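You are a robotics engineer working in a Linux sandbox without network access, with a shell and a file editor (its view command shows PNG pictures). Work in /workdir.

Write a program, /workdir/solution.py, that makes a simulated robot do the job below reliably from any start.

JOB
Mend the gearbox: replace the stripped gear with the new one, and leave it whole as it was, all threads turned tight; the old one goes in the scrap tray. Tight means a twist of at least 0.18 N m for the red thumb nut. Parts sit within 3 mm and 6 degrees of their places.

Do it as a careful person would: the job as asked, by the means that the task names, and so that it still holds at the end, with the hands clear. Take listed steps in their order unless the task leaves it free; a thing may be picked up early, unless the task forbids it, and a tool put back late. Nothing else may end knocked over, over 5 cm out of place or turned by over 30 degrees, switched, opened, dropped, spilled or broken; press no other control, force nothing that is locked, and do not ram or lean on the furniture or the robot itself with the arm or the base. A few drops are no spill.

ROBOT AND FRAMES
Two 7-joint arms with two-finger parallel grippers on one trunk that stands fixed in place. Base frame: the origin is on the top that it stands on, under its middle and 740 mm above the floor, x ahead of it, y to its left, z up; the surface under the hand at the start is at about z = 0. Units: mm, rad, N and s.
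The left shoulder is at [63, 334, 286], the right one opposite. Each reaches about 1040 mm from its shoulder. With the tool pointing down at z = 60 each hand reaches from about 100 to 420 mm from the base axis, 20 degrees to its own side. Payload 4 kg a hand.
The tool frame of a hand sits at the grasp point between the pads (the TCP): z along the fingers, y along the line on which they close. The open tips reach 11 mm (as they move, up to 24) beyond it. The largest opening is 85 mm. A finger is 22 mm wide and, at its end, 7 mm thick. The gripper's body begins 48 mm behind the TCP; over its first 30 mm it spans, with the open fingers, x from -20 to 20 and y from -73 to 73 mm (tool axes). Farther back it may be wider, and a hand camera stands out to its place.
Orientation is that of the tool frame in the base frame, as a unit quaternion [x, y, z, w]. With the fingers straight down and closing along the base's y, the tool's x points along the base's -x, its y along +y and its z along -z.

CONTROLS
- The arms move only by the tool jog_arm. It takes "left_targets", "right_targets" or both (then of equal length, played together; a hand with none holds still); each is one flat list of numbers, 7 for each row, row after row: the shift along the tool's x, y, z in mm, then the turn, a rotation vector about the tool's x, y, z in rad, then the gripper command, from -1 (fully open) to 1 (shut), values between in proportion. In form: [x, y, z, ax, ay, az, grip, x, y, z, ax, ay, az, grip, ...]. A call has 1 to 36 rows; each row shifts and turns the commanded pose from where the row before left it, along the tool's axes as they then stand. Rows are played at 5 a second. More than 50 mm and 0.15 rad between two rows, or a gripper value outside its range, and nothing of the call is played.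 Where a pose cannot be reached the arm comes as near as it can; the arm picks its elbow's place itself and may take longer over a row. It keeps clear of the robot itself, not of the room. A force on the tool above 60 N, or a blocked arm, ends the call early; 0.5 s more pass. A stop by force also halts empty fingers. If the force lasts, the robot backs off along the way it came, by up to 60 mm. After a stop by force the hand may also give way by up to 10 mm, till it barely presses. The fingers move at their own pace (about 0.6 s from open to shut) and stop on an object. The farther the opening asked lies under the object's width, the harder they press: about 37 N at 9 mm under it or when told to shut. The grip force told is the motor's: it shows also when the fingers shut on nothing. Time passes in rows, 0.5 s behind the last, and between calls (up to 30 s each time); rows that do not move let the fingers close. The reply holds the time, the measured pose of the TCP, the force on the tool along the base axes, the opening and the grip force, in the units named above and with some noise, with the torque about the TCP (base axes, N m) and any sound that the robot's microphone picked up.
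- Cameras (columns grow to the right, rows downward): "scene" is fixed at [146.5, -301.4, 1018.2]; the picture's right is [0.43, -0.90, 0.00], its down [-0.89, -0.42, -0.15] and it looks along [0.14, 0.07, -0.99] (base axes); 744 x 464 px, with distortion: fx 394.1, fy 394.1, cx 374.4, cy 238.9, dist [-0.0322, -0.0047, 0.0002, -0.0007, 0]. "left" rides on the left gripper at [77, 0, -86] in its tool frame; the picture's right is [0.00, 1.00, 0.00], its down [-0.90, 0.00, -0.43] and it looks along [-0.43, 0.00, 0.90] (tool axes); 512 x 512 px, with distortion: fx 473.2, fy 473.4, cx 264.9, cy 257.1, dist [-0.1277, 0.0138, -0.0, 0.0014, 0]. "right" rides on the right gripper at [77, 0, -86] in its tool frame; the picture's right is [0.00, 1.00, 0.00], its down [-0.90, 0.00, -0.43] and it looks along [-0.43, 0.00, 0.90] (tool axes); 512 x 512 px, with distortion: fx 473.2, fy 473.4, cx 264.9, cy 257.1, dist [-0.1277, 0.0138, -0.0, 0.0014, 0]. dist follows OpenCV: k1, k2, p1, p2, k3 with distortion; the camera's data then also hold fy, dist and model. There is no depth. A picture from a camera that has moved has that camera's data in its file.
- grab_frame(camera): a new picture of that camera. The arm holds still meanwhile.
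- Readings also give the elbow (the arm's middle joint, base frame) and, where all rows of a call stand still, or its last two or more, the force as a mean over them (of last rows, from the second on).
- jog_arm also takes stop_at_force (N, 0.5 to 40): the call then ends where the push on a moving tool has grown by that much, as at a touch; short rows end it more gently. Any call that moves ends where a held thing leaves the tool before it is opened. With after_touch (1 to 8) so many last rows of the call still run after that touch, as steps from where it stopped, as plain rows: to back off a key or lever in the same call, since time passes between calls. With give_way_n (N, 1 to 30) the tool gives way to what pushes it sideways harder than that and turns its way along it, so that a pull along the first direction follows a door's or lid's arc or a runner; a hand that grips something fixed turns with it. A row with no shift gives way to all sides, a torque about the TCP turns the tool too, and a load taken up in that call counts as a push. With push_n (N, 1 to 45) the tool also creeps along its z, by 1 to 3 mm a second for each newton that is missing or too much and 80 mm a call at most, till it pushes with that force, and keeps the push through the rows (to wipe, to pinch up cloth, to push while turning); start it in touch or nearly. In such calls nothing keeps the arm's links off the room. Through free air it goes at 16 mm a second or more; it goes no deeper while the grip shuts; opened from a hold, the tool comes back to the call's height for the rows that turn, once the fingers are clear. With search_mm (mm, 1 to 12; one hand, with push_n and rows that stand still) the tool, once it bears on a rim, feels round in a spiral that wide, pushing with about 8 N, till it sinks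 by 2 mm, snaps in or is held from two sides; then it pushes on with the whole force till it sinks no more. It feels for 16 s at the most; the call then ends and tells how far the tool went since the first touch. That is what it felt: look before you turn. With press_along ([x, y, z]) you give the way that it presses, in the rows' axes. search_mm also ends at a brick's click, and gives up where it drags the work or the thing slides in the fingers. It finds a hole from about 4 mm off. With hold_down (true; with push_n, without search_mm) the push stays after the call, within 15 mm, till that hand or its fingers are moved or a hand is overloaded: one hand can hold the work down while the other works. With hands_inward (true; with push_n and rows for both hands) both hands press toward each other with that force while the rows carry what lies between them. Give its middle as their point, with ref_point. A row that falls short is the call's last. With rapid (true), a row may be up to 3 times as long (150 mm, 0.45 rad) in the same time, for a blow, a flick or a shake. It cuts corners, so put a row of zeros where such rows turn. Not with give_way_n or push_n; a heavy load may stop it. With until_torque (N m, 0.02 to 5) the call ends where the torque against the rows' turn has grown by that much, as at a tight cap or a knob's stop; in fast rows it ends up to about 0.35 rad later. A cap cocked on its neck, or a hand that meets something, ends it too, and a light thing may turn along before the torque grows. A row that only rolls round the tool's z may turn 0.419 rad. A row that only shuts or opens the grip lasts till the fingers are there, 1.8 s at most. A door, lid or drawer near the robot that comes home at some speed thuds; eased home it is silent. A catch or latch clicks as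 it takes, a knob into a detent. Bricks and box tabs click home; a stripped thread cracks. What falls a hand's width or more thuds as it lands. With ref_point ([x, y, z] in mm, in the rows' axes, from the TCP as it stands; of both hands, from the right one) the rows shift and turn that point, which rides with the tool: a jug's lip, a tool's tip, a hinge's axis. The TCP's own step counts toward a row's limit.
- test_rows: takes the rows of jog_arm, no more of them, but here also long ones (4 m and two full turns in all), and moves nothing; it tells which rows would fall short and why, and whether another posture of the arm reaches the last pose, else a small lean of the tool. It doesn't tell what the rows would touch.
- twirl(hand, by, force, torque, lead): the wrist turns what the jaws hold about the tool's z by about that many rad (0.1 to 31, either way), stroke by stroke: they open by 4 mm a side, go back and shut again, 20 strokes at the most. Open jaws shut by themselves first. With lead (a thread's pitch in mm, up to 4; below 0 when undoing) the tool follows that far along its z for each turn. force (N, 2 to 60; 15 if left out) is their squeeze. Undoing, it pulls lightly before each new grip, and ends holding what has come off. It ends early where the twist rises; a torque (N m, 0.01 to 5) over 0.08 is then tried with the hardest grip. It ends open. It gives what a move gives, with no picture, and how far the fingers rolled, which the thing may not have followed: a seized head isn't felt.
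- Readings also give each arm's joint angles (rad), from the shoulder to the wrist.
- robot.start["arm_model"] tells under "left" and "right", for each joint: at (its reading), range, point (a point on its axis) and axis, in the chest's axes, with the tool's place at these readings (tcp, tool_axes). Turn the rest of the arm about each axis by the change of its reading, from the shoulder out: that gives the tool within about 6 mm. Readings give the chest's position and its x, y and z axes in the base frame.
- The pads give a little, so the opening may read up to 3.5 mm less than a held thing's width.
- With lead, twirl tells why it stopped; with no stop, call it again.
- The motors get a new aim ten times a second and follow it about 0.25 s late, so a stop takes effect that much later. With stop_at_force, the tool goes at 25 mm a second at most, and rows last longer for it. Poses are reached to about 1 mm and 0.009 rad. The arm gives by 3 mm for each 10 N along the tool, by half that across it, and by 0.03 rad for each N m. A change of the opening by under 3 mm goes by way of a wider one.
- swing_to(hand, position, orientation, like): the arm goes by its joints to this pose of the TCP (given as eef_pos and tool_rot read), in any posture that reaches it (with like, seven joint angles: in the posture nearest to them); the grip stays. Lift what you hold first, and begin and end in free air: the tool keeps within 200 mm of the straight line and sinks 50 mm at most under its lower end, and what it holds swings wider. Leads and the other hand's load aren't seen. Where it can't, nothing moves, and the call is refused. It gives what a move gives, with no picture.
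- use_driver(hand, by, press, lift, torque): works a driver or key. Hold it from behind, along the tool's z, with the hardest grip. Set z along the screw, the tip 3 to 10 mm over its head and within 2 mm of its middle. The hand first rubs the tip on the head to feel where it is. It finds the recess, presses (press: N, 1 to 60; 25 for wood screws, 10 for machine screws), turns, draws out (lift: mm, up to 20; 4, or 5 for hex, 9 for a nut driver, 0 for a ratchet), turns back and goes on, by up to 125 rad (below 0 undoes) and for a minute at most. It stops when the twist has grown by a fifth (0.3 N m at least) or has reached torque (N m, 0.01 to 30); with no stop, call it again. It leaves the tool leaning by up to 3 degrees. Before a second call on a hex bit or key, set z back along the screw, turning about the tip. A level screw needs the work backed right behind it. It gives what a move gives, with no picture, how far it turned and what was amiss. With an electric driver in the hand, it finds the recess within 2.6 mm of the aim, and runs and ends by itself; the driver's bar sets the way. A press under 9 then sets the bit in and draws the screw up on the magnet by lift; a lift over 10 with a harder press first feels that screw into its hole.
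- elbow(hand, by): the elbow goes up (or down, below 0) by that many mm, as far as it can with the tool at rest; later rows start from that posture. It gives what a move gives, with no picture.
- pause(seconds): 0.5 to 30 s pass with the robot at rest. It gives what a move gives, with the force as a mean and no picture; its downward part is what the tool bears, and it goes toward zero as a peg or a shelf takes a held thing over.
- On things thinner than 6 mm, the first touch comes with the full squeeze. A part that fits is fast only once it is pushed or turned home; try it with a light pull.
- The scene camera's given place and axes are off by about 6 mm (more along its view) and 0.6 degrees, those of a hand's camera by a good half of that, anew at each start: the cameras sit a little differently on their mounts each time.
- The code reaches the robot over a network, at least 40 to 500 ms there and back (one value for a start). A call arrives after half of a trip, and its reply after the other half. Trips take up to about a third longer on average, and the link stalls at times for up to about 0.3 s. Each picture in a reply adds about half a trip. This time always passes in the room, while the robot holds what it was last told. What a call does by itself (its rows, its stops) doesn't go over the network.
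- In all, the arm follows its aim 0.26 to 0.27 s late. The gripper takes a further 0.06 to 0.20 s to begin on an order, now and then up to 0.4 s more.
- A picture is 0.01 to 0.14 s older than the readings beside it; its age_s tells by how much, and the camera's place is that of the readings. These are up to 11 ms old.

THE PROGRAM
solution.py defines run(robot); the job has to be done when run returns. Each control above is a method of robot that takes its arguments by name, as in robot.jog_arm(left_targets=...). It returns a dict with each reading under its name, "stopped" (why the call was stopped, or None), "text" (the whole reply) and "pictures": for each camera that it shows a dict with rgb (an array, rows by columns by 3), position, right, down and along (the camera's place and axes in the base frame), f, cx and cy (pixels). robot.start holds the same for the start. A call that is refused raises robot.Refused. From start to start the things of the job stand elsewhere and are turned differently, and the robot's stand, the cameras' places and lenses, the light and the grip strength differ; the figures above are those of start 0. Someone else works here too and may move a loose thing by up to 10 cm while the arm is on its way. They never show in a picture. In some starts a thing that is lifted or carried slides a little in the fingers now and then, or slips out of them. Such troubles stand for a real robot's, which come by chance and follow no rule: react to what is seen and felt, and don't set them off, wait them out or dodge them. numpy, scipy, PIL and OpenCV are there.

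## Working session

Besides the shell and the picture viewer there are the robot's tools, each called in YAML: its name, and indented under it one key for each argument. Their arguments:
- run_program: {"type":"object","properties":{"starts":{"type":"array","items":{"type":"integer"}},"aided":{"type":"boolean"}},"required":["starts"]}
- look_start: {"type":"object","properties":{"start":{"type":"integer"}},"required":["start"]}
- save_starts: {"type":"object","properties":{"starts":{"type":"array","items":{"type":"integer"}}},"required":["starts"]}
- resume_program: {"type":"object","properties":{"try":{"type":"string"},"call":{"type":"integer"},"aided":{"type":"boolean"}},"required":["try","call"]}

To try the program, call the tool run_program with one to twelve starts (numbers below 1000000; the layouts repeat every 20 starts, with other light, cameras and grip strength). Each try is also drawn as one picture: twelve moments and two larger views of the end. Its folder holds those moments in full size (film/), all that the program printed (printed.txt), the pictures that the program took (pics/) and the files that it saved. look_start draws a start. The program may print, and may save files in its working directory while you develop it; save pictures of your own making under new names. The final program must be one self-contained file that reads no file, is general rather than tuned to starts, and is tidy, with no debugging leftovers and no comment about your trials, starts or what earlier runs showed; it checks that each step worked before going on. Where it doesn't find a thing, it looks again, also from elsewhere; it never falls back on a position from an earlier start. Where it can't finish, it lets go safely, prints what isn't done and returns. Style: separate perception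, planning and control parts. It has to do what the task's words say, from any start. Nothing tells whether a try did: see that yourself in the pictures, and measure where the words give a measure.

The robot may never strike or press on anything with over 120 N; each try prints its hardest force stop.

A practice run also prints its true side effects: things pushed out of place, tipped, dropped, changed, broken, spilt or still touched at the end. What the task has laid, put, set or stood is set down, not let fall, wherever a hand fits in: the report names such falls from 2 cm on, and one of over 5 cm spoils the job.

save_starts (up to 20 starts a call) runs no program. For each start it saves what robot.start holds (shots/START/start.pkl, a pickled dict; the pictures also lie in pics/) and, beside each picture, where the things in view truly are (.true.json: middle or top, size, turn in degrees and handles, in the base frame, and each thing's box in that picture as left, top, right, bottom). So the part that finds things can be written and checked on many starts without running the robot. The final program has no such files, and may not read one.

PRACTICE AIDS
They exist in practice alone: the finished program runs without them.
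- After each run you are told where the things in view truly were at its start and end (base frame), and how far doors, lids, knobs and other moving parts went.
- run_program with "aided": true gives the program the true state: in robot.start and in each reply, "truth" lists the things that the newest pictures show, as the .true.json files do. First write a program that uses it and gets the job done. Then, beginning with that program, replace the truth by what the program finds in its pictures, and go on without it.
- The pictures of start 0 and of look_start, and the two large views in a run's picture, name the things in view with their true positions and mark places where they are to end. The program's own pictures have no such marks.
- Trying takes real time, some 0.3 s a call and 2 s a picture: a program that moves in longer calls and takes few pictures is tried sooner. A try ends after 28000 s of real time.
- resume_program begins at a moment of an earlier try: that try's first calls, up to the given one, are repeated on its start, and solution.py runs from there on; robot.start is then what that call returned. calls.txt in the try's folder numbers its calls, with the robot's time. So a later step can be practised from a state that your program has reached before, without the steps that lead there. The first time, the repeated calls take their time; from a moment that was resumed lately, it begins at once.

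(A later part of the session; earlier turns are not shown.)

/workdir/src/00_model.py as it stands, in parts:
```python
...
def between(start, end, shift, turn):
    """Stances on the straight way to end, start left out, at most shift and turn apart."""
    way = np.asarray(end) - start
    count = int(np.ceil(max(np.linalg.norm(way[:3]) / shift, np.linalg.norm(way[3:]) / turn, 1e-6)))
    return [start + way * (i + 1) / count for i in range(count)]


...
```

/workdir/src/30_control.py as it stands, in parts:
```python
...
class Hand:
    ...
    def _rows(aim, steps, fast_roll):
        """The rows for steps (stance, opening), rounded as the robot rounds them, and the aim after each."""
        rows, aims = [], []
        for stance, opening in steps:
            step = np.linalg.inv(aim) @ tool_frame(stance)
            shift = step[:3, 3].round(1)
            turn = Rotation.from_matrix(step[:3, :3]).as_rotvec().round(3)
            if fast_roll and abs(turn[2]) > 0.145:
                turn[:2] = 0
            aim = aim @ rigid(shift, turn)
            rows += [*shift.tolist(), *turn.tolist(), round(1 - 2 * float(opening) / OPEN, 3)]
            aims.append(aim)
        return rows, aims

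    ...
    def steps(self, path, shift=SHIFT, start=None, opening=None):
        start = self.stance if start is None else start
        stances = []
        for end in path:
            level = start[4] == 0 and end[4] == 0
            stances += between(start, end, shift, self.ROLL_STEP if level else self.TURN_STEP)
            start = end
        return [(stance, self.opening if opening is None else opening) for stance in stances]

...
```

run_program:
  starts: [0,1,2,3,4,5,6,7,8,9]
  aided: true

```text
start 0: the program crashed; ended at 42 s after 32 calls; force stops 0; side effects: none; picture: runs/010_start0/film.png
truly, at the start (base frame, mm): new gear middle [122.0, -245.0, 10.0], turned -51.0 degrees; green gear middle [264.0, -172.0, 42.0], turned -45.0 degrees; orange output gear middle [291.0, -199.0, 64.0], turned -45.0 degrees; long sleeve middle [238.0, -146.0, 54.0], turned -45.0 degrees; clear gearbox cover middle [260.0, -168.0, 82.0], turned -45.0 degrees; red thumb nut middle [172.0, -125.0, 81.0], turned -45.0 degrees; red thumb nut middle [217.0, -80.0, 81.0], turned -45.0 degrees; red thumb nut middle [325.0, -233.0, 81.0], turned -45.0 degrees; stripped gear middle [239.0, -144.0, 31.0], turned -45.0 degrees; scrap tray top [467.0, -353.0, 4.0], turned -45.0 degrees; leaflet middle [603.0, 1.0, 133.0], turned -40.0 degrees; scrap tray middle [467.0, -353.0, 18.0], turned -45.0 degrees; small stock bin middle [732.0, -520.0, 35.0], turned -45.0 degrees
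truly, at the end (base frame, mm): new gear middle [122.0, -245.0, 10.0], turned -51.0 degrees; green gear middle [264.0, -172.0, 42.0], turned -45.0 degrees; orange output gear middle [291.0, -199.0, 64.0], turned -45.0 degrees; long sleeve middle [238.0, -146.0, 54.0], turned -45.0 degrees; short sleeve middle [264.0, -172.0, 59.0], turned -45.0 degrees; clear gearbox cover middle [260.0, -168.0, 82.0], turned -45.0 degrees; red thumb nut middle [172.0, -125.0, 81.0], turned -45.0 degrees; red thumb nut middle [217.0, -80.0, 81.0], turned -45.0 degrees; red thumb nut middle [325.0, -233.0, 81.0], turned -45.0 degrees; stripped gear middle [239.0, -144.0, 31.0], turned -45.0 degrees; scrap tray top [467.0, -353.0, 4.0], turned -45.0 degrees; leaflet middle [603.0, 1.0, 133.0], turned -40.0 degrees
Traceback (most recent call last):
  File "solution.py", line 345, in run
    ok=h.move(v,rest=1); snap(h,'calib'); say('view',v,ok,'%.1f'%t1,h.joints,h.elbow,h.pose[:3,3]-h.stance[:3])
  File "solution.py", line 278, in move
    return self.play(steps + steps[-1:] * rest, **stop)
           ~~~~~~~~~^^^^^^^^^^^^^^^^^^^^^^^^^^^^^^^^^^^
  File "solution.py", line 242, in play
    reply = self.robot.jog_arm(**{f"{self.side}_targets": rows}, **stop)
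Refused: row 2 steps farther than a row can; nothing moved

start 1: the program crashed; ended at 33 s after 32 calls; force stops 0; side effects: none; picture: runs/010_start1/film.png
truly, at the start (base frame, mm): new gear middle [233.0, 85.0, 10.0], turned -177.0 degrees; green gear middle [215.0, -258.0, 42.0], turned -90.0 degrees; orange output gear middle [215.0, -296.0, 64.0], turned -90.0 degrees; long sleeve middle [215.0, -221.0, 54.0], turned -90.0 degrees; short sleeve middle [215.0, -258.0, 59.0], turned -90.0 degrees; clear gearbox cover middle [215.0, -252.0, 82.0], turned -90.0 degrees; red thumb nut middle [183.0, -160.0, 81.0], turned -90.0 degrees; red thumb nut middle [247.0, -160.0, 81.0], turned -90.0 degrees; red thumb nut middle [215.0, -344.0, 81.0], turned -90.0 degrees; stripped gear middle [217.0, -221.0, 31.0], turned -90.0 degrees; scrap tray top [230.0, -530.0, 4.0], turned -90.0 degrees; leaflet middle [584.0, -142.0, 133.0], turned -71.0 degrees; scrap tray middle [230.0, -530.0, 18.0], turned -90.0 degrees; small stock bin middle [300.0, -835.0, 35.0], turned -90.0 degrees
truly, at the end (base frame, mm): new gear middle [233.0, 85.0, 10.0], turned -177.0 degrees; green gear middle [215.0, -258.0, 42.0], turned -90.0 degrees; orange output gear middle [215.0, -296.0, 64.0], turned -90.0 degrees; long sleeve middle [215.0, -221.0, 54.0], turned -90.0 degrees; short sleeve middle [215.0, -258.0, 59.0], turned -90.0 degrees; clear gearbox cover middle [215.0, -252.0, 82.0], turned -90.0 degrees; red thumb nut middle [183.0, -160.0, 81.0], turned -90.0 degrees; red thumb nut middle [247.0, -160.0, 81.0], turned -90.0 degrees; red thumb nut middle [215.0, -344.0, 81.0], turned -90.0 degrees; stripped gear middle [217.0, -221.0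, 31.0], turned -90.0 degrees; scrap tray top [230.0, -530.0, 4.0], turned -90.0 degrees; small stock bin middle [300.0, -835.0, 35.0], turned -90.0 degrees; leaflet middle [584.0, -142.0, 133.0], turned -71.0 degrees; small stock bin middle [300.0, 335.0, 35.0], turned -90.0 degrees; scrap tray middle [230.0, -530.0, 18.0], turned -90.0 degrees
Traceback (most recent call last):
  File "solution.py", line 345, in run
    ok=h.move(v,rest=1); snap(h,'calib'); say('view',v,ok,'%.1f'%t1,h.joints,h.elbow,h.pose[:3,3]-h.stance[:3])
  File "solution.py", line 278, in move
    return self.play(steps + steps[-1:] * rest, **stop)
           ~~~~~~~~~^^^^^^^^^^^^^^^^^^^^^^^^^^^^^^^^^^^
  File "solution.py", line 242, in play
    reply = self.robot.jog_arm(**{f"{self.side}_targets": rows}, **stop)
Refused: row 2 steps farther than a row can; nothing moved

start 2: the program crashed; ended at 0 s after 1 calls; force stops 0; side effects: none; picture: runs/010_start2/film.png
truly, at the start (base frame, mm): new gear middle [279.0, 278.0, 10.0], turned -8.0 degrees; green gear middle [215.0, 42.0, 42.0], turned -90.0 degrees; orange output gear middle [215.0, 4.0, 64.0], turned -90.0 degrees; long sleeve middle [215.0, 79.0, 54.0], turned -90.0 degrees; short sleeve middle [215.0, 42.0, 59.0], turned -90.0 degrees; clear gearbox cover middle [215.0, 48.0, 82.0], turned -90.0 degrees; red thumb nut middle [183.0, 140.0, 81.0], turned -90.0 degrees; red thumb nut middle [247.0, 140.0, 81.0], turned -90.0 degrees; red thumb nut middle [215.0, -44.0, 81.0], turned -90.0 degrees; stripped gear middle [217.0, 79.0, 31.0], turned -90.0 degrees; scrap tray top [230.0, -230.0, 4.0], turned -90.0 degrees; leaflet middle [531.0, 77.0, 133.0], turned -99.0 degrees; scrap tray middle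 [230.0, -230.0, 18.0], turned -90.0 degrees
truly, at the end (base frame, mm): new gear middle [279.0, 278.0, 10.0], turned -8.0 degrees; green gear middle [215.0, 42.0, 42.0], turned -90.0 degrees; orange output gear middle [215.0, 4.0, 64.0], turned -90.0 degrees; long sleeve middle [215.0, 79.0, 54.0], turned -90.0 degrees; short sleeve middle [215.0, 42.0, 59.0], turned -90.0 degrees; clear gearbox cover middle [215.0, 48.0, 82.0], turned -90.0 degrees; red thumb nut middle [183.0, 140.0, 81.0], turned -90.0 degrees; red thumb nut middle [247.0, 140.0, 81.0], turned -90.0 degrees; red thumb nut middle [215.0, -44.0, 81.0], turned -90.0 degrees; stripped gear middle [217.0, 79.0, 31.0], turned -90.0 degrees; scrap tray top [230.0, -230.0, 4.0], turned -90.0 degrees; leaflet middle [531.0, 77.0, 133.0], turned -99.0 degrees; scrap tray middle [230.0, -230.0, 18.0], turned -90.0 degrees
Traceback (most recent call last):
  File "solution.py", line 327, in run
    ok=h.move(a.polar(az,rad,340,r),rest=1); snap(h,'pano'); say(h.side,'pano',r,ok,h.joints,h.elbow,h.pose[:3,3]-h.stance[:3])
  File "solution.py", line 278, in move
    return self.play(steps + steps[-1:] * rest, **stop)
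           ~~~~~~~~~^^^^^^^^^^^^^^^^^^^^^^^^^^^^^^^^^^^
  File "solution.py", line 242, in play
    reply = self.robot.jog_arm(**{f"{self.side}_targets": rows}, **stop)
Refused: row 1 steps farther than a row can; nothing moved

start 3: the program crashed; ended at 22 s after 15 calls; force stops 0; side effects: none; picture: runs/010_start3/film.png
truly, at the start (base frame, mm): new gear middle [135.0, 36.0, 10.0], turned 77.0 degrees; green gear middle [215.0, -258.0, 42.0], turned -90.0 degrees; orange output gear middle [215.0, -296.0, 64.0], turned -90.0 degrees; long sleeve middle [215.0, -221.0, 54.0], turned -90.0 degrees; short sleeve middle [215.0, -258.0, 59.0], turned -90.0 degrees; clear gearbox cover middle [215.0, -252.0, 82.0], turned -90.0 degrees; red thumb nut middle [183.0, -160.0, 81.0], turned -90.0 degrees; red thumb nut middle [247.0, -160.0, 81.0], turned -90.0 degrees; red thumb nut middle [215.0, -344.0, 81.0], turned -90.0 degrees; stripped gear middle [217.0, -221.0, 31.0], turned -90.0 degrees; scrap tray top [230.0, -530.0, 4.0], turned -90.0 degrees; leaflet middle [565.0, -312.0, 133.0], turned -104.0 degrees; scrap tray middle [230.0, -530.0, 18.0], turned -90.0 degrees
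truly, at the end (base frame, mm): new gear middle [135.0, 36.0, 10.0], turned 77.0 degrees; green gear middle [215.0, -258.0, 42.0], turned -90.0 degrees; orange output gear middle [215.0, -296.0, 64.0], turned -90.0 degrees; long sleeve middle [215.0, -221.0, 54.0], turned -90.0 degrees; short sleeve middle [215.0, -258.0, 59.0], turned -90.0 degrees; clear gearbox cover middle [215.0, -252.0, 82.0], turned -90.0 degrees; red thumb nut middle [183.0, -160.0, 81.0], turned -90.0 degrees; red thumb nut middle [247.0, -160.0, 81.0], turned -90.0 degrees; red thumb nut middle [215.0, -344.0, 81.0], turned -90.0 degrees; stripped gear middle [217.0, -221.0, 31.0], turned -90.0 degrees; scrap tray top [230.0, -530.0, 4.0], turned -90.0 degrees; leaflet middle [565.0, -312.0, 133.0], turned -104.0 degrees; scrap tray middle [230.0, -530.0, 18.0], turned -90.0 degrees; small stock bin middle [300.0, 335.0, 35.0], turned -90.0 degrees
Traceback (most recent call last):
  File "solution.py", line 327, in run
    ok=h.move(a.polar(az,rad,340,r),rest=1); snap(h,'pano'); say(h.side,'pano',r,ok,h.joints,h.elbow,h.pose[:3,3]-h.stance[:3])
  File "solution.py", line 278, in move
    return self.play(steps + steps[-1:] * rest, **stop)
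           ~~~~~~~~~^^^^^^^^^^^^^^^^^^^^^^^^^^^^^^^^^^^
  File "solution.py", line 242, in play
    reply = self.robot.jog_arm(**{f"{self.side}_targets": rows}, **stop)
Refused: row 1 steps farther than a row can; nothing moved

start 4: the program crashed; ended at 35 s after 32 calls; force stops 0; side effects: none; picture: runs/010_start4/film.png
truly, at the start (base frame, mm): new gear middle [235.0, 22.0, 10.0], turned -180.0 degrees; green gear middle [215.0, -308.0, 42.0], turned -90.0 degrees; orange output gear middle [215.0, -346.0, 64.0], turned -90.0 degrees; long sleeve middle [215.0, -271.0, 54.0], turned -90.0 degrees; short sleeve middle [215.0, -308.0, 59.0], turned -90.0 degrees; clear gearbox cover middle [215.0, -302.0, 82.0], turned -90.0 degrees; red thumb nut middle [183.0, -210.0, 81.0], turned -90.0 degrees; red thumb nut middle [247.0, -210.0, 81.0], turned -90.0 degrees; stripped gear middle [217.0, -271.0, 31.0], turned -90.0 degrees; scrap tray top [230.0, -580.0, 4.0], turned -90.0 degrees; leaflet middle [499.0, -418.0, 133.0], turned -88.0 degrees; scrap tray middle [230.0, -580.0, 18.0], turned -90.0 degrees
truly, at the end (base frame, mm): new gear middle [235.0, 22.0, 10.0], turned -180.0 degrees; green gear middle [215.0, -308.0, 42.0], turned -90.0 degrees; orange output gear middle [215.0, -346.0, 64.0], turned -90.0 degrees; long sleeve middle [215.0, -271.0, 54.0], turned -90.0 degrees; short sleeve middle [215.0, -308.0, 59.0], turned -90.0 degrees; clear gearbox cover middle [215.0, -302.0, 82.0], turned -90.0 degrees; red thumb nut middle [183.0, -210.0, 81.0], turned -90.0 degrees; red thumb nut middle [247.0, -210.0, 81.0], turned -90.0 degrees; red thumb nut middle [215.0, -394.0, 81.0], turned -90.0 degrees; stripped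 gear middle [217.0, -271.0, 31.0], turned -90.0 degrees; scrap tray top [230.0, -580.0, 4.0], turned -90.0 degrees; small stock bin middle [300.0, -885.0, 35.0], turned -90.0 degrees; small stock bin middle [300.0, 285.0, 35.0], turned -90.0 degrees; scrap tray middle [230.0, -580.0, 18.0], turned -90.0 degrees
Traceback (most recent call last):
  File "solution.py", line 345, in run
    ok=h.move(v,rest=1); snap(h,'calib'); say('view',v,ok,'%.1f'%t1,h.joints,h.elbow,h.pose[:3,3]-h.stance[:3])
  File "solution.py", line 278, in move
    return self.play(steps + steps[-1:] * rest, **stop)
           ~~~~~~~~~^^^^^^^^^^^^^^^^^^^^^^^^^^^^^^^^^^^
  File "solution.py", line 242, in play
    reply = self.robot.jog_arm(**{f"{self.side}_targets": rows}, **stop)
Refused: row 2 steps farther than a row can; nothing moved

start 5: the program crashed; ended at 30 s after 32 calls; force stops 0; side effects: none; picture: runs/010_start5/film.png
truly, at the start (base frame, mm): new gear middle [391.0, -249.0, 10.0], turned 150.0 degrees; green gear middle [215.0, -258.0, 42.0], turned -90.0 degrees; orange output gear middle [215.0, -296.0, 64.0], turned -90.0 degrees; long sleeve middle [215.0, -221.0, 54.0], turned -90.0 degrees; short sleeve middle [215.0, -258.0, 59.0], turned -90.0 degrees; clear gearbox cover middle [215.0, -252.0, 82.0], turned -90.0 degrees; red thumb nut middle [183.0, -160.0, 81.0], turned -90.0 degrees; red thumb nut middle [247.0, -160.0, 81.0], turned -90.0 degrees; red thumb nut middle [215.0, -344.0, 81.0], turned -90.0 degrees; stripped gear middle [217.0, -221.0, 31.0], turned -90.0 degrees; leaflet middle [604.0, -253.0, 133.0], turned -76.0 degrees; small stock bin middle [300.0, -835.0, 35.0], turned -90.0 degrees
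truly, at the end (base frame, mm): new gear middle [391.0, -249.0, 10.0], turned 150.0 degrees; green gear middle [215.0, -258.0, 42.0], turned -90.0 degrees; orange output gear middle [215.0, -296.0, 64.0], turned -90.0 degrees; long sleeve middle [215.0, -221.0, 54.0], turned -90.0 degrees; short sleeve middle [215.0, -258.0, 59.0], turned -90.0 degrees; clear gearbox cover middle [215.0, -252.0, 82.0], turned -90.0 degrees; red thumb nut middle [183.0, -160.0, 81.0], turned -90.0 degrees; red thumb nut middle [247.0, -160.0, 81.0], turned -90.0 degrees; red thumb nut middle [215.0, -344.0, 81.0], turned -90.0 degrees; stripped gear middle [217.0, -221.0, 31.0], turned -90.0 degrees; scrap tray top [230.0, -530.0, 4.0], turned -90.0 degrees; small stock bin middle [300.0, -835.0, 35.0], turned -90.0 degrees; scrap tray middle [230.0, -530.0, 18.0], turned -90.0 degrees
Traceback (most recent call last):
  File "solution.py", line 345, in run
    ok=h.move(v,rest=1); snap(h,'calib'); say('view',v,ok,'%.1f'%t1,h.joints,h.elbow,h.pose[:3,3]-h.stance[:3])
  File "solution.py", line 278, in move
    return self.play(steps + steps[-1:] * rest, **stop)
           ~~~~~~~~~^^^^^^^^^^^^^^^^^^^^^^^^^^^^^^^^^^^
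  File "solution.py", line 242, in play
    reply = self.robot.jog_arm(**{f"{self.side}_targets": rows}, **stop)
Refused: row 2 steps farther than a row can; nothing moved

start 6: the program crashed; ended at 38 s after 32 calls; force stops 0; side effects: none; picture: runs/010_start6/film.png
truly, at the start (base frame, mm): new gear middle [313.0, -72.0, 10.0], turned 116.0 degrees; green gear middle [228.0, -136.0, 42.0], turned -45.0 degrees; orange output gear middle [255.0, -163.0, 64.0], turned -45.0 degrees; long sleeve middle [203.0, -111.0, 54.0], turned -45.0 degrees; short sleeve middle [228.0, -136.0, 59.0], turned -45.0 degrees; clear gearbox cover middle [224.0, -132.0, 82.0], turned -45.0 degrees; red thumb nut middle [136.0, -90.0, 81.0], turned -45.0 degrees; red thumb nut middle [182.0, -45.0, 81.0], turned -45.0 degrees; red thumb nut middle [289.0, -197.0, 81.0], turned -45.0 degrees; stripped gear middle [204.0, -109.0, 31.0], turned -45.0 degrees; scrap tray top [431.0, -318.0, 4.0], turned -45.0 degrees; leaflet middle [521.0, -6.0, 133.0], turned -35.0 degrees; scrap tray middle [431.0, -318.0, 18.0], turned -45.0 degrees
truly, at the end (base frame, mm): new gear middle [313.0, -72.0, 10.0], turned 116.0 degrees; green gear middle [228.0, -136.0, 42.0], turned -45.0 degrees; orange output gear middle [255.0, -163.0, 64.0], turned -45.0 degrees; long sleeve middle [203.0, -111.0, 54.0], turned -45.0 degrees; short sleeve middle [228.0, -136.0, 59.0], turned -45.0 degrees; clear gearbox cover middle [224.0, -132.0, 82.0], turned -45.0 degrees; red thumb nut middle [136.0, -90.0, 81.0], turned -45.0 degrees; red thumb nut middle [182.0, -45.0, 81.0], turned -45.0 degrees; red thumb nut middle [289.0, -197.0, 81.0], turned -45.0 degrees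; stripped gear middle [204.0, -109.0, 31.0], turned -45.0 degrees; scrap tray top [431.0, -318.0, 4.0], turned -45.0 degrees; leaflet middle [521.0, -6.0, 133.0], turned -35.0 degrees
Traceback (most recent call last):
  File "solution.py", line 345, in run
    ok=h.move(v,rest=1); snap(h,'calib'); say('view',v,ok,'%.1f'%t1,h.joints,h.elbow,h.pose[:3,3]-h.stance[:3])
  File "solution.py", line 278, in move
    return self.play(steps + steps[-1:] * rest, **stop)
           ~~~~~~~~~^^^^^^^^^^^^^^^^^^^^^^^^^^^^^^^^^^^
  File "solution.py", line 242, in play
    reply = self.robot.jog_arm(**{f"{self.side}_targets": rows}, **stop)
Refused: row 2 steps farther than a row can; nothing moved

start 7: the program crashed; ended at 0 s after 1 calls; force stops 0; side effects: none; picture: runs/010_start7/film.png
truly, at the start (base frame, mm): new gear middle [70.0, 178.0, 10.0], turned -120.0 degrees; green gear middle [215.0, 42.0, 42.0], turned -90.0 degrees; orange output gear middle [215.0, 4.0, 64.0], turned -90.0 degrees; long sleeve middle [215.0, 79.0, 54.0], turned -90.0 degrees; short sleeve middle [215.0, 42.0, 59.0], turned -90.0 degrees; clear gearbox cover middle [215.0, 48.0, 82.0], turned -90.0 degrees; red thumb nut middle [183.0, 140.0, 81.0], turned -90.0 degrees; red thumb nut middle [247.0, 140.0, 81.0], turned -90.0 degrees; red thumb nut middle [215.0, -44.0, 81.0], turned -90.0 degrees; stripped gear middle [217.0, 79.0, 31.0], turned -90.0 degrees; scrap tray top [230.0, -230.0, 4.0], turned -90.0 degrees; leaflet middle [475.0, 82.0, 133.0], turned -70.0 degrees; scrap tray middle [230.0, -230.0, 18.0], turned -90.0 degrees
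truly, at the end (base frame, mm): new gear middle [70.0, 178.0, 10.0], turned -120.0 degrees; green gear middle [215.0, 42.0, 42.0], turned -90.0 degrees; orange output gear middle [215.0, 4.0, 64.0], turned -90.0 degrees; long sleeve middle [215.0, 79.0, 54.0], turned -90.0 degrees; short sleeve middle [215.0, 42.0, 59.0], turned -90.0 degrees; clear gearbox cover middle [215.0, 48.0, 82.0], turned -90.0 degrees; red thumb nut middle [183.0, 140.0, 81.0], turned -90.0 degrees; red thumb nut middle [247.0, 140.0, 81.0], turned -90.0 degrees; red thumb nut middle [215.0, -44.0, 81.0], turned -90.0 degrees; stripped gear middle [217.0, 79.0, 31.0], turned -90.0 degrees; scrap tray top [230.0, -230.0, 4.0], turned -90.0 degrees; leaflet middle [475.0, 82.0, 133.0], turned -70.0 degrees; scrap tray middle [230.0, -230.0, 18.0], turned -90.0 degrees
Traceback (most recent call last):
  File "solution.py", line 327, in run
    ok=h.move(a.polar(az,rad,340,r),rest=1); snap(h,'pano'); say(h.side,'pano',r,ok,h.joints,h.elbow,h.pose[:3,3]-h.stance[:3])
  File "solution.py", line 278, in move
    return self.play(steps + steps[-1:] * rest, **stop)
           ~~~~~~~~~^^^^^^^^^^^^^^^^^^^^^^^^^^^^^^^^^^^
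  File "solution.py", line 242, in play
    reply = self.robot.jog_arm(**{f"{self.side}_targets": rows}, **stop)
Refused: row 1 steps farther than a row can; nothing moved

start 8: the program crashed; ended at 15 s after 15 calls; force stops 0; side effects: none; picture: runs/010_start8/film.png
truly, at the start (base frame, mm): new gear middle [292.0, -6.0, 10.0], turned -172.0 degrees; green gear middle [215.0, -308.0, 42.0], turned -90.0 degrees; orange output gear middle [215.0, -346.0, 64.0], turned -90.0 degrees; long sleeve middle [215.0, -271.0, 54.0], turned -90.0 degrees; short sleeve middle [215.0, -308.0, 59.0], turned -90.0 degrees; clear gearbox cover middle [215.0, -302.0, 82.0], turned -90.0 degrees; red thumb nut middle [183.0, -210.0, 81.0], turned -90.0 degrees; red thumb nut middle [247.0, -210.0, 81.0], turned -90.0 degrees; red thumb nut middle [215.0, -394.0, 81.0], turned -90.0 degrees; stripped gear middle [217.0, -271.0, 31.0], turned -90.0 degrees; scrap tray top [230.0, -580.0, 4.0], turned -90.0 degrees; leaflet middle [541.0, -283.0, 133.0], turned -89.0 degrees; scrap tray middle [230.0, -580.0, 18.0], turned -90.0 degrees
truly, at the end (base frame, mm): new gear middle [292.0, -6.0, 10.0], turned -172.0 degrees; green gear middle [215.0, -308.0, 42.0], turned -90.0 degrees; orange output gear middle [215.0, -346.0, 64.0], turned -90.0 degrees; long sleeve middle [215.0, -271.0, 54.0], turned -90.0 degrees; short sleeve middle [215.0, -308.0, 59.0], turned -90.0 degrees; clear gearbox cover middle [215.0, -302.0, 82.0], turned -90.0 degrees; red thumb nut middle [183.0, -210.0, 81.0], turned -90.0 degrees; red thumb nut middle [247.0, -210.0, 81.0], turned -90.0 degrees; red thumb nut middle [215.0, -394.0, 81.0], turned -90.0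 degrees; stripped gear middle [217.0, -271.0, 31.0], turned -90.0 degrees; scrap tray top [230.0, -580.0, 4.0], turned -90.0 degrees; leaflet middle [541.0, -283.0, 133.0], turned -89.0 degrees; scrap tray middle [230.0, -580.0, 18.0], turned -90.0 degrees; small stock bin middle [300.0, 285.0, 35.0], turned -90.0 degrees
Traceback (most recent call last):
  File "solution.py", line 327, in run
    ok=h.move(a.polar(az,rad,340,r),rest=1); snap(h,'pano'); say(h.side,'pano',r,ok,h.joints,h.elbow,h.pose[:3,3]-h.stance[:3])
  File "solution.py", line 278, in move
    return self.play(steps + steps[-1:] * rest, **stop)
           ~~~~~~~~~^^^^^^^^^^^^^^^^^^^^^^^^^^^^^^^^^^^
  File "solution.py", line 242, in play
    reply = self.robot.jog_arm(**{f"{self.side}_targets": rows}, **stop)
Refused: row 1 steps farther than a row can; nothing moved

start 9: the program crashed; ended at 0 s after 1 calls; force stops 0; side effects: none; picture: runs/010_start9/film.png
truly, at the start (base frame, mm): new gear middle [237.0, 310.0, 10.0], turned 72.0 degrees; green gear middle [215.0, 42.0, 42.0], turned -90.0 degrees; orange output gear middle [215.0, 4.0, 64.0], turned -90.0 degrees; long sleeve middle [215.0, 79.0, 54.0], turned -90.0 degrees; short sleeve middle [215.0, 42.0, 59.0], turned -90.0 degrees; clear gearbox cover middle [215.0, 48.0, 82.0], turned -90.0 degrees; red thumb nut middle [183.0, 140.0, 81.0], turned -90.0 degrees; red thumb nut middle [247.0, 140.0, 81.0], turned -90.0 degrees; red thumb nut middle [215.0, -44.0, 81.0], turned -90.0 degrees; stripped gear middle [217.0, 79.0, 31.0], turned -90.0 degrees; scrap tray top [148.0, -116.0, 4.0], turned 172.0 degrees; leaflet middle [464.0, 127.0, 133.0], turned -85.0 degrees; small stock bin middle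 [300.0, 635.0, 35.0], turned -90.0 degrees; scrap tray middle [148.0, -116.0, 18.0], turned 172.0 degrees
truly, at the end (base frame, mm): new gear middle [237.0, 310.0, 10.0], turned 72.0 degrees; green gear middle [215.0, 42.0, 42.0], turned -90.0 degrees; orange output gear middle [215.0, 4.0, 64.0], turned -90.0 degrees; long sleeve middle [215.0, 79.0, 54.0], turned -90.0 degrees; short sleeve middle [215.0, 42.0, 59.0], turned -90.0 degrees; clear gearbox cover middle [215.0, 48.0, 82.0], turned -90.0 degrees; red thumb nut middle [183.0, 140.0, 81.0], turned -90.0 degrees; red thumb nut middle [247.0, 140.0, 81.0], turned -90.0 degrees; red thumb nut middle [215.0, -44.0, 81.0], turned -90.0 degrees; stripped gear middle [217.0, 79.0, 31.0], turned -90.0 degrees; scrap tray top [148.0, -116.0, 4.0], turned 172.0 degrees; leaflet middle [464.0, 127.0, 133.0], turned -85.0 degrees; small stock bin middle [300.0, 635.0, 35.0], turned -90.0 degrees; scrap tray middle [148.0, -116.0, 18.0], turned 172.0 degrees
Traceback (most recent call last):
  File "solution.py", line 327, in run
    ok=h.move(a.polar(az,rad,340,r),rest=1); snap(h,'pano'); say(h.side,'pano',r,ok,h.joints,h.elbow,h.pose[:3,3]-h.stance[:3])
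  File "solution.py", line 278, in move
    return self.play(steps + steps[-1:] * rest, **stop)
           ~~~~~~~~~^^^^^^^^^^^^^^^^^^^^^^^^^^^^^^^^^^^
  File "solution.py", line 242, in play
    reply = self.robot.jog_arm(**{f"{self.side}_targets": rows}, **stop)
Refused: row 1 steps farther than a row can; nothing moved
```

```bash
cd /workdir; cat dev/lib1.py; ls runs/009_start17; grep -c . runs/009_start17/calls.txt; head -c 1500 runs/008_start17/calls.txt; cat runs/010_start0/log.txt; cat runs/010_start1/log.txt
```

```text
import numpy as np, cv2, pickle, json, time
from scipy.spatial.transform import Rotation as Rot
np.set_printoptions(precision=2, suppress=True, linewidth=200)
def down(yaw):
    return Rot.from_euler('z', yaw).as_matrix() @ np.diag([-1., 1, -1])
def g(w): return float(np.clip(1-2*w/85,-1,1))
def tip(w): return 11+np.sqrt(56.7**2-(37-(85-w)/2)**2)-43
def extra(rep):
    return ' | '.join(l for l in rep['text'].split('\n') if not l.startswith(('left','right','chest','t:')))
class Arm:
    def __init__(s, robot, side, grip=None):
        s.r, s.side = robot, side
        s.take(robot.start); s.grip = g(s.w) if grip is None else grip
        s.sync(); s.log=[]
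    def sync(s): s.cp, s.cR = s.p.copy(), s.R.copy()
    def take(s, rep):
        s.rep = rep
        s.p = np.array(rep[s.side+'_eef_pos'], float); s.R = Rot.from_quat(rep[s.side+'_tool_rot']).as_matrix()
        s.f = np.array(rep.get(s.side+'_mean force',rep[s.side+'_ft_force'])); s.m = np.array(rep[s.side+'_moment'])
        s.w = rep[s.side+'_gripper_width']; s.q = np.array(rep[s.side+'_joint angles'])
        s.ff = rep[s.side+'_finger_force']
        return rep
    def rows(s, p, R, grip, step=45, turn=0.14):
        p0, R0 = s.cp, s.cR
        d = np.array(p, float) - p0; rv = Rot.from_matrix(R0.T @ R).as_rotvec()
        n = int(max(1, np.ceil(np.linalg.norm(d)/step), np.ceil(np.linalg.norm(rv)/turn)))
        out = []; Rc = R0
        for i in range(n):
            out.append(list(Rc.T @ d/n) + list(rv/n) + [grip]); Rc = Rc @ Rot.from_rotvec(rv/n).as_matrix()
        return out
    def jog(s, rows, **kw):
        for i in range(0, len(rows), 36):
            rep = s.take(s.r.jog_arm(**{s.side+'_targets': [float(x) for r in rows[i:i+36] for x in r]}, **kw))
            for r in rows[i:i+36]:
                s.cp = s.cp + s.cR@np.array(r[:3]); s.cR = s.cR@Rot.from_rotvec(r[3:6]).as_matrix()
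            if rep['stopped'] or 'push_n' in kw or 'give_way_n' in kw or np.linalg.norm(s.cp-s.p)>6: s.sync()
            if rep['stopped']: break
        return rep
    def say(s, tag):
        yaw=np.arctan2(-s.R[1,0],-s.R[0,0])
        print(tag, 'p', s.p, 'e', s.p-s.cp, 'yaw %.3f'%yaw, 'F', s.f, 'M', s.m, 'w', s.w, s.ff, 'q7 %.2f'%s.q[6], extra(s.rep))
    def move(s, p, R=None, grip=None, step=45, turn=0.14, tag=None, **kw):
        R = s.cR if R is None else R
        if grip is not None: s.grip = grip
        rep = s.jog(s.rows(p, R, s.grip, step, turn), **kw)
        s.log.append((s.cp.copy(),s.cR.copy(),s.p.copy(),s.R.copy(),s.q.copy()))
        if tag or rep['stopped']: s.say(tag)
        return rep
    def z(s, z, **kw): return s.move([s.cp[0],s.cp[1],z], **kw)
    def jaw(s, w, tag=None): return s.move(s.cp, grip=g(w), tag=tag)
    def look(s):
        rep = s.r.grab_frame(camera=s.side); s.lastlook=rep; return rep['pictures'][s.side]
    def truth(s, name):
        return [(t['centre'],t['yaw'],t['tilt']) for t in s.rep.get('truth',[]) if name in t['name'] and 'centre' in t]
    def yawto(s, yaw):
        """turn by the way that keeps joint 7 in range"""
        cur=np.arctan2(-s.cR[1,0],-s.cR[0,0]); d=(yaw-cur+np.pi)%(2*np.pi)-np.pi
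        if abs(s.q[6]+d)>3.0: d-=np.sign(d)*2*np.pi
        s.move(s.cp,down(cur))
        n=int(np.ceil(abs(d)/0.4))
        if n: s.jog([[0,0,0,0,0,-d/n,s.grip]]*n)
CAM = np.array([77., 0, -86])
def cam_pose(target, dist, yaw, pitch):
    R = Rot.from_euler('z', yaw).as_matrix() @ Rot.from_euler('y', -(pitch-0.4445)).as_matrix() @ np.diag([-1., 1, -1])
    al = R @ np.array([-0.43, 0, 0.903])
    return np.array(target) - dist*al - R @ CAM, R
calls.txt
film
film.png
pics
printed.txt
solution.py
140
1 1.9 s jog_arm
2 3.0 s jog_arm
3 7.0 s jog_arm
4 8.7 s jog_arm
5 16.6 s jog_arm
6 24.5 s jog_arm
7 32.4 s jog_arm
8 40.5 s jog_arm
9 48.3 s jog_arm
10 56.0 s jog_arm
11 61.2 s jog_arm
12 65.6 s jog_arm
13 70.8 s jog_arm
14 71.7 s jog_arm
15 71.9 s grab_frame
16 72.9 s jog_arm
17 77.4 s jog_arm
18 77.6 s grab_frame
19 78.6 s jog_arm
20 80.0 s jog_arm
21 81.6 s jog_arm
22 83.5 s jog_arm
23 85.1 s jog_arm
24 86.0 s jog_arm
25 87.3 s jog_arm
26 88.3 s jog_arm
27 92.4 s jog_arm
28 93.8 s jog_arm
29 97.7 s jog_arm
30 101.9 s jog_arm
31 103.4 s jog_arm
32 107.2 s jog_arm
33 111.4 s jog_arm
34 112.7 s jog_arm
35 116.6 s jog_arm
36 120.9 s jog_arm
37 122.2 s jog_arm
38 126.1 s jog_arm
39 130.3 s jog_arm
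40 131.4 s jog_arm
41 135.2 s jog_arm
42 139.8 s jog_arm
43 141.1 s jog_arm
44 144.8 s jog_arm
45 149.0 s jog_arm
46 150.1 s jog_arm
47 153.8 s jog_arm
48 154.0 s grab_frame
49 155.2 s jog_arm
50 156.6 s jog_arm
51 157.7 s jog_arm
52 158.7 s jog_arm
53 159.8 s pause
54 160.8 s jog_arm
55 162.0 s pause
56 163.0 s jog_arm
57 164.2 s pause
58 165.1 s jog_arm
59 166.3 s pause
60 167.2 s jog_arm
61 168.4 s pause
62 169.5 s jog_arm
63 170.7 s pause
64 171.6 s jog_arm
65 172.8 s pause
66 173.7 s jog_arm
67 174.8 s pause
68 175.8 s jog_arm
69 177.0 s pause
70 177.9 s jog_arm
71 179.0 s pause
72 179.9 s jog_arm
73 181.1 s pause
74 182.1 s jog_arm
75 183.3 s pause
76 184.2 s jog_arm
77 185.4 s pause
78 186.4 s jog_arm
79 187.6 s pause
80 188.5 s jog_arm
81 189.7 s pause
82 190.6 s jog_arm
83 19left pano -2.5 True [ 0.46  0.3  -0.48  1.43  0.14  1.45  2.37] [169.1 282.5 691. ] [ 0.11 -0.98  0.9 ]
left pano -1.5 True [ 1.    0.27  0.26  1.45 -0.07  1.44  1.57] [123.5 238.  689.4] [ 0.31 -1.48  0.5 ]
left pano -0.5 True [ 1.52  0.36  1.04  1.47 -0.31  1.49  0.82] [ 77.1 177.  679. ] [-0.49 -0.38  0.4 ]
left pano 0.5 True [ 1.68  0.52  1.43  1.48 -0.51  1.58  0.03] [ 47.2 116.  649.8] [-0.09  0.02  0.8 ]
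left pano 1.5 True [ 1.69  0.71  1.73  1.48 -0.71  1.74 -0.75] [ 40.   50.7 602.2] [0.31 0.82 0.4 ]
left pano 2.5 True [ 1.62  0.9   1.96  1.48 -0.89  1.94 -1.57] [ 56.8  -5.4 545.3] [0.31 0.82 0.2 ]
[ 0.78  0.26 -0.04  1.44  0.02  1.44 -0.02] [143.9 258.4 691.8]
right pano -2.5 True [-0.06  0.28  0.62  1.47 -0.16  1.44 -2.33] [ 182.  -345.2  690.4] [-1.52  0.29 -1.2 ]
right pano -1.5 True [-0.6   0.27 -0.12  1.44  0.03  1.44 -1.52] [ 144.2 -396.3  693.6] [-0.72  0.59  0.  ]
right pano -0.5 True [-1.11  0.38 -0.89  1.43  0.29  1.47 -0.78] [ 119.6 -469.2  679.3] [ 0.18 -0.51 -0.7 ]
right pano 0.5 True [-1.28  0.55 -1.32  1.42  0.54  1.57 -0.01] [ 111.4 -537.2  647.5] [0.08 0.29 0.1 ]
right pano 1.5 True [-1.31  0.75 -1.63  1.42  0.76  1.72  0.78] [ 121.6 -604.3  599.3] [-0.72  0.39  0.6 ]
right pano 2.5 True [-1.25  0.93 -1.88  1.42  0.94  1.9   1.61] [ 152.  -652.5  543.8] [0.48 0.69 0.7 ]
[-0.42  0.26  0.13  1.45 -0.04  1.44  0.04] [ 158.8 -379.2  691.7]
park True [-0.94  0.59  0.35  0.95 -0.19  1.62  0.12] [ 194.9 -528.2  633.2]
left pano -2.5 True [ 0.45  0.28 -0.28  1.44  0.08  1.43  2.43] [163.8 284.3 690.2] [1.73 0.12 0.3 ]
left pano -1.5 True [ 1.    0.27  0.48  1.46 -0.13  1.44  1.63] [127.  235.1 688.7] [0.33 0.72 0.1 ]
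left pano -0.5 True [ 1.47  0.44  1.28  1.48 -0.42  1.53  0.94] [ 87.5 146.3 663.4] [ 0.93  0.12 -0.2 ]
left pano 0.5 True [ 1.54  0.61  1.59  1.48 -0.62  1.65  0.15] [ 78.   85.  625.1] [ 0.13  0.12 -0.7 ]
left pano 1.5 True [ 1.51  0.81  1.84  1.48 -0.81  1.83 -0.66] [ 92.6  23.9 573.7] [ 0.03  0.42 -0.9 ]
left pano 2.5 True [ 1.42  1.    2.08  1.48 -0.97  2.04 -1.49] [129.6 -19.3 509.1] [ 0.53  0.42 -0.8 ]
[ 0.73  0.26  0.1   1.45 -0.02  1.44  0.02] [145.7 259.4 693.7]
right pano -2.5 True [-0.21  0.27  0.51  1.46 -0.13  1.44 -2.36] [ 173.3 -360.6  690.5] [ 1.15 -1.17  0.7 ]
right pano -1.5 True [-0.75  0.28 -0.23  1.44  0.07  1.44 -1.56] [ 138.4 -409.1  691.5] [ 0.65 -0.07 -0.5 ]
right pano -0.5 True [-1.24  0.42 -1.01  1.42  0.35  1.49 -0.83] [ 108.  -489.3  674.5] [-0.15 -0.17  0.6 ]
right pano 0.5 True [-1.36  0.59 -1.39  1.42  0.58  1.59 -0.05] [  95.2 -558.8  639.4] [0.15 0.03 0.2 ]
right pano 1.5 True [-1.36  0.78 -1.67  1.42  0.79  1.75  0.75] [ 106.9 -616.8  591.3] [0.15 0.93 0.3 ]
right pano 2.5 True [-1.3   0.96 -1.91  1.42  0.97  1.93  1.58] [ 136.6 -663.4  531.5] [-0.05  0.83  0.4 ]
[-0.52  0.26  0.09  1.45 -0.03  1.44  0.03] [ 154.2 -388.   692.3]
park True [-0.97  0.6   0.29  0.92 -0.16  1.64  0.11] [ 193.2 -529.9  631.9]
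```

```bash
cd /workdir; sed -n 66,200p runs/008_start17/solution.py; echo ------; sed -n 66,200p runs/009_start17/solution.py
```

```text
    return np.array(target) - dist*al - R @ CAM, R
T0=time.time()
def clock(A,tag): print('   [%s real %.0f sim %.1f]'%(tag,time.time()-T0,A.rep['t']))
def rr(A,d,dz=0,step=0.41,grip=None):
    n=int(np.ceil(abs(d)/step)); return [[0,0,-dz/n,0,0,-d/n,A.grip if grip is None else grip]]*n
def roll(A,d,dz=0,step=.41,**kw): return A.jog(rr(A,d,dz,step),**kw)
def rollpos(A):
    sh=np.array([60,330 if A.side=='left' else -330]); az=np.arctan2(*(A.cp[:2]-sh)[::-1]); psi=np.arctan2(A.cR[1,0],A.cR[0,0])
    return (psi-az+np.pi)%(2*np.pi)-np.pi
Z=lambda grip:[0,0,0,0,0,0,grip]
def undo(A,xy,d=4.4):
    A.move([*xy,150], None, g(36)); roll(A,-d/2-rollpos(A)); A.z(101,step=10); tot=0; clock(A,'at nut')
    for i in range(12):
        tot+=d
        if tot<28:
            A.jog([Z(1)]+rr(A,d,d/6.283,grip=1)+[Z(g(36))]+rr(A,-d,grip=g(36))); clock(A,'stroke'); continue
        A.grip=1; A.jog([Z(1)]+rr(A,d,d/6.283)+[[0,0,-1.5,0,0,0,1]]*2+[Z(1)]*3); A.say('pull %.1f'%tot)
        if A.f[2]>-2: break
        A.jog([[0,0,3,0,0,0,1],Z(g(36))]+rr(A,-d,grip=g(36)))
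    A.z(125); A.look(); clock(A,'off')
def mz(A):
    A.take(A.r.pause(seconds=0.5)); return A.m[2]
def e_elbow(robot):
    A = Arm(robot, 'right'); B=Arm(robot,'left')
    A.move([215,48,300], down(0)); r=rollpos(A)
    for tgt in list(np.arange(1.6,-3.1,-.4))+list(np.arange(-2.4,3.1,.4))+[2,1,0,0,0]:
        t=A.rep['t']; roll(A,tgt-r+1e-6); r=tgt; print('r %.1f'%r,A.q,A.rep['right_elbow'],'%.1f'%(A.rep['t']-t))
    for d in (1.6,-3.2,3.2,-3.2,1.6,2.2,-4.4,4.4,-4.4,2.2):
        t=A.rep['t']; roll(A,d); print('d',d,A.q,A.rep['right_elbow'],'%.1f'%(A.rep['t']-t), A.p-A.cp)
    t=A.rep['t']; A.take(robot.elbow(hand='right',by=200)); print('elbow',A.q,A.rep['right_elbow'],'%.1f'%(A.rep['t']-t),extra(A.rep))
    A.yawto(0); A.move([330,-120,300],down(0))
    p,R=cam_pose([320,-120,370],380,-np.pi/2,1.45); B.move([380,300,380]); B.move(p,R,tag='B'); B.look()
    A.yawto(-np.pi/2); B.look(); A.jaw(36); B.look(); A.jaw(15); B.look()
    B.move([380,400,380],down(0))
    A.yawto(np.pi); p,R=cam_pose([0,0,200],450,np.pi,1.2); A.move([350,0,380]); A.move(p,R,-1,tag='A'); A.look()
    p,R=cam_pose([60,330,150],500,np.pi*.75,1.1); A.move(p,R,-1,tag='A'); A.look()
def e_thread(robot,mode):
    A = Arm(robot, 'right'); xy=(215,-44)
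    A.move([215,-44,200], down(0), g(45)); undo(A,xy)
    r=rollpos(A); A.move([*xy,118],down(np.arctan2(-A.cR[1,0],-A.cR[0,0])))
    A.z(100,step=.7,stop_at_force=3,tag='touch'); A.look()
    if mode=='twirl':
        for i in range(4):
            A.take(robot.twirl(hand='right',by=31,force=15,lead=1.0,torque=0.25)); A.sync(); A.say('twirl'); print(A.truth('nut')); clock(A,'')
            if A.rep['stopped']: break
        A.jaw(0)
        for i in range(25):
            roll(A,-0.02); print('%.2f'%mz(A),extra(A.rep),end=' ')
        A.jaw(36); A.z(150); return
    d=4.4; tot=0
    A.z(A.cp[2]-1.5,tag='press')
    for k in range(4):
        roll(A,-d/4,-d/4/6.283); A.say('in')
    z=A.cp[2]; A.z(z+4.5); A.jog([Z(1)]*3); A.say('pull'); A.z(z+1); tot=d
    for i in range(10):
        A.jog([Z(g(36))]+rr(A,d,grip=g(36))); A.grip=g(22.5) if mode=='soft' else 1; A.jog([Z(A.grip)])
        roll(A,-d,-d/6.283,until_torque=0.12); tot+=d; A.say('in %.1f'%tot); print(A.truth('nut')); clock(A,'')
        if A.rep['stopped']: break
    A.look(); A.jaw(36); roll(A,1.0); A.jaw(0,'shut')
    for i in range(30):
        roll(A,-0.02); print('%.2f'%mz(A),extra(A.rep),end=' ')
    print(); A.jaw(36); A.z(150); A.look()
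def lean(yaw,lam): return down(yaw)@Rot.from_euler('y',lam).as_matrix()
def e_lean(robot):
    A = Arm(robot, 'left'); B=Arm(robot,'right')
    B.move([200,-640,400],down(-0.5),tag='B')
    A.move([330,-100,330]); A.move([215,-300,250]); 
    P=np.array([215,-394,78.]); az=np.arctan2(P[1]-330,P[0]-60)
    roll(A,-rollpos(A)); A.jaw(36)
    for lam in (0,.03,.05,.07,.1):
        R=lean(az+np.pi,lam); rows=A.rows(P-R[:,2]*24,R,0,step=1000,turn=3)
        print(lam,R[:,2],robot.test_rows(left_targets=[float(x) for r in rows for x in r])['text'])
    lam=0.2
    def pose(r,dz=0):
        R=lean(az+np.pi+r,lam); return P+[0,0,dz]-R[:,2]*24,R
    def arc(r0,r1,z0,z1,grip):
        n=int(np.ceil(abs(r1-r0)/0.145)); out=[]; p0,R0=pose(r0,z0)
        for i in range(1,n+1):
            p,R=pose(r0+(r1-r0)*i/n,z0+(z1-z0)*i/n); out.append(list(R0.T@(p-p0))+list(Rot.from_matrix(R0.T@R).as_rotvec())+[grip]); p0,R0=p,R
        return out
    A.move(*pose(0,60),tag='over'); A.look(); h=1.1
    A.move(*pose(-h,50),tag='over'); A.move(*pose(-h,0),step=8,tag='down'); A.look(); z=0;tot=0
    for i in range(18):
        A.grip=1; dz=2*h/6.283; tot+=2*h
        A.jog([Z(1)]+arc(-h,h,z,z+dz,1)); z+=dz
        if i<3: A.say('turned'); print(A.q); clock(A,'')
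        if tot>30:
            A.move(*pose(h,z+3.5)); A.jog([Z(1)]*3); A.say('pull %.1f'%tot)
            if A.f[2]>-2: break
            A.move(*pose(h,z))
        A.jog([Z(g(36))]+arc(h,-h,z,z,g(36)))
        if i<3: A.say('back'); print(A.q)
    A.move(*pose(h,30)); A.look(); print(A.truth('nut')); clock(A,'off')
    A.move(*pose(h,16)); A.move(*pose(h,0),step=.7,stop_at_force=3,tag='touch')
    z=A.p[2]-pose(h)[0][2]-1.5; A.move(*pose(h,z)); tot=0
    for i in range(20):
        tot+=2*h; A.jog([Z(1)]+arc(h,-h,z,z-dz,1),until_torque=0.15); z-=dz; A.say('in %.1f'%tot)
        if A.rep['stopped']: break
        if i==2: z+=1.5; A.move(*pose(-h,z))
        A.jog([Z(g(36))]+arc(-h,h,z,z,g(36)))
    print(mz(A)); A.jaw(36); A.z(160); A.look(); print(A.truth('nut'))
def run(robot):
    x=robot.start['right_eef_pos'][0]
    if abs(x-357.9)<.3: e_thread(robot,'hard')
    elif abs(x-368.0)<.25: e_thread(robot,'soft')
    elif abs(x-368.7)<.25: e_thread(robot,'twirl')
    elif abs(x-454.2)<.3: e_elbow(robot)
    elif abs(x-403.2)<.3: e_lean(robot)
------
    return np.array(target) - dist*al - R @ CAM, R
def rr(A,d,step):
    n=int(round(abs(d)/step)); return [[0,0,0,0,0,-np.sign(d)*step,A.grip]]*n
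def yaw(A): return np.arctan2(-A.R[1,0],-A.R[0,0])
def nut(A,xy): return [t[1] for t in A.truth('nut') if abs(t[0][0]-xy[0])<5 and abs(t[0][1]-xy[1])<5]
def series(A,xy,sg,Ts,step=0.02,stopmove=False):
    n0=nut(A,xy)
    for T in Ts:
        A.jaw(0); y0=yaw(A); n1=nut(A,xy)
        A.jog(rr(A,sg*step*30,step),until_torque=T); d=(yaw(A)-y0+np.pi)%(2*np.pi)-np.pi
        print('T',T,'hand %.0f'%np.degrees(d),'nut',n1,nut(A,xy),'Mz',A.m[2],'w',A.w,extra(A.rep)[:60])
        A.jaw(36); A.jog([[0,0,0,0,0,round(d/2,3),A.grip]]*2)
        if stopmove and abs(nut(A,xy)[0]-n0[0])>25: break
def run(robot):
    A = Arm(robot, 'right', 1.0); A.look(); A.rep['truth']=A.lastlook['truth']
    series(A,(215,-44),-1,[.1,.15,.2,.25,.3,.35,.4,.5,.6,.8,1.0,1.5])
    series(A,(215,-44),1,[.1,.15,.2,.25,.3,.4,.5,.6,.8],stopmove=True)
    A.z(150); A.yawto(-1.5); A.move([247,140,150],down(-1.5)); A.move([247,140,150]); A.look(); A.z(101,step=10)
    series(A,(247,140),1,[.1,.13,.16,.2,.25,.3,.4,.5],stopmove=True)
    A.z(150)
```

```bash
cd /workdir; python3 - <<'E'
import re
p='src/30_control.py'; s=open(p).read()
s=s.replace("""                turn[:2] = 0
""","""                turn[:2] = shift[:2] = 0
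""")
s=s.replace("""            level = start[4] == 0 and end[4] == 0
            stances += between(start, end, shift, self.ROLL_STEP if level else self.TURN_STEP)""","""            on_the_spot = start[4] == 0 and end[4] == 0 and np.allclose(start[:3], end[:3], rtol=0, atol=(0.01, 0.01, 1))
            stances += between(start, end, shift, self.ROLL_STEP if on_the_spot else self.TURN_STEP)""")
open(p,'w').write(s)
E
cat src/00_model.py src/20_planning.py src/30_control.py dev/survey_exp.py > solution.py; python3 -c "import numpy as np; print(np.allclose([0,0,0],[0,0,.5],rtol=0,atol=(0.01,0.01,1)))"
```

```text
True
```

run_program:
  starts: [7,4]
  aided: true

```text
start 7: the program ran to its end; ended at 112 s after 135 calls; force stops 0; side effects: none; picture: runs/011_start7/film.png
truly, at the start (base frame, mm): new gear middle [70.0, 178.0, 10.0], turned -120.0 degrees; green gear middle [215.0, 42.0, 42.0], turned -90.0 degrees; orange output gear middle [215.0, 4.0, 64.0], turned -90.0 degrees; long sleeve middle [215.0, 79.0, 54.0], turned -90.0 degrees; short sleeve middle [215.0, 42.0, 59.0], turned -90.0 degrees; clear gearbox cover middle [215.0, 48.0, 82.0], turned -90.0 degrees; red thumb nut middle [183.0, 140.0, 81.0], turned -90.0 degrees; red thumb nut middle [247.0, 140.0, 81.0], turned -90.0 degrees; red thumb nut middle [215.0, -44.0, 81.0], turned -90.0 degrees; stripped gear middle [217.0, 79.0, 31.0], turned -90.0 degrees; scrap tray top [230.0, -230.0, 4.0], turned -90.0 degrees; leaflet middle [475.0, 82.0, 133.0], turned -70.0 degrees; scrap tray middle [230.0, -230.0, 18.0], turned -90.0 degrees
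truly, at the end (base frame, mm): new gear middle [70.0, 178.0, 10.0], turned -120.0 degrees; green gear middle [215.0, 42.0, 42.0], turned -90.0 degrees; orange output gear middle [215.0, 4.0, 64.0], turned -90.0 degrees; long sleeve middle [215.0, 79.0, 54.0], turned -90.0 degrees; clear gearbox cover middle [215.0, 48.0, 82.0], turned -90.0 degrees; red thumb nut middle [183.0, 140.0, 81.0], turned -90.0 degrees; red thumb nut middle [247.0, 140.0, 81.0], turned -90.0 degrees; stripped gear middle [217.0, 79.0, 31.0], turned -90.0 degrees; small stock bin middle [300.0, 635.0, 35.0], turned -90.0 degrees; leaflet middle [475.0, 82.0, 133.0], turned -70.0 degrees

start 4: the program ran to its end; ended at 98 s after 107 calls; force stops 0; side effects: none; picture: runs/011_start4/film.png
truly, at the start (base frame, mm): new gear middle [235.0, 22.0, 10.0], turned -180.0 degrees; green gear middle [215.0, -308.0, 42.0], turned -90.0 degrees; orange output gear middle [215.0, -346.0, 64.0], turned -90.0 degrees; long sleeve middle [215.0, -271.0, 54.0], turned -90.0 degrees; short sleeve middle [215.0, -308.0, 59.0], turned -90.0 degrees; clear gearbox cover middle [215.0, -302.0, 82.0], turned -90.0 degrees; red thumb nut middle [183.0, -210.0, 81.0], turned -90.0 degrees; red thumb nut middle [247.0, -210.0, 81.0], turned -90.0 degrees; stripped gear middle [217.0, -271.0, 31.0], turned -90.0 degrees; scrap tray top [230.0, -580.0, 4.0], turned -90.0 degrees; leaflet middle [499.0, -418.0, 133.0], turned -88.0 degrees; scrap tray middle [230.0, -580.0, 18.0], turned -90.0 degrees
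truly, at the end (base frame, mm): new gear middle [235.0, 22.0, 10.0], turned -180.0 degrees; green gear middle [215.0, -308.0, 42.0], turned -90.0 degrees; orange output gear middle [215.0, -346.0, 64.0], turned -90.0 degrees; long sleeve middle [215.0, -271.0, 54.0], turned -90.0 degrees; short sleeve middle [215.0, -308.0, 59.0], turned -90.0 degrees; clear gearbox cover middle [215.0, -302.0, 82.0], turned -90.0 degrees; red thumb nut middle [183.0, -210.0, 81.0], turned -90.0 degrees; red thumb nut middle [247.0, -210.0, 81.0], turned -90.0 degrees; red thumb nut middle [215.0, -394.0, 81.0], turned -90.0 degrees; stripped gear middle [217.0, -271.0, 31.0], turned -90.0 degrees; scrap tray top [230.0, -580.0, 4.0], turned -90.0 degrees; small stock bin middle [300.0, -885.0, 35.0], turned -90.0 degrees; leaflet middle [499.0, -418.0, 133.0], turned -88.0 degrees; scrap tray middle [230.0, -580.0, 18.0], turned -90.0 degrees
```

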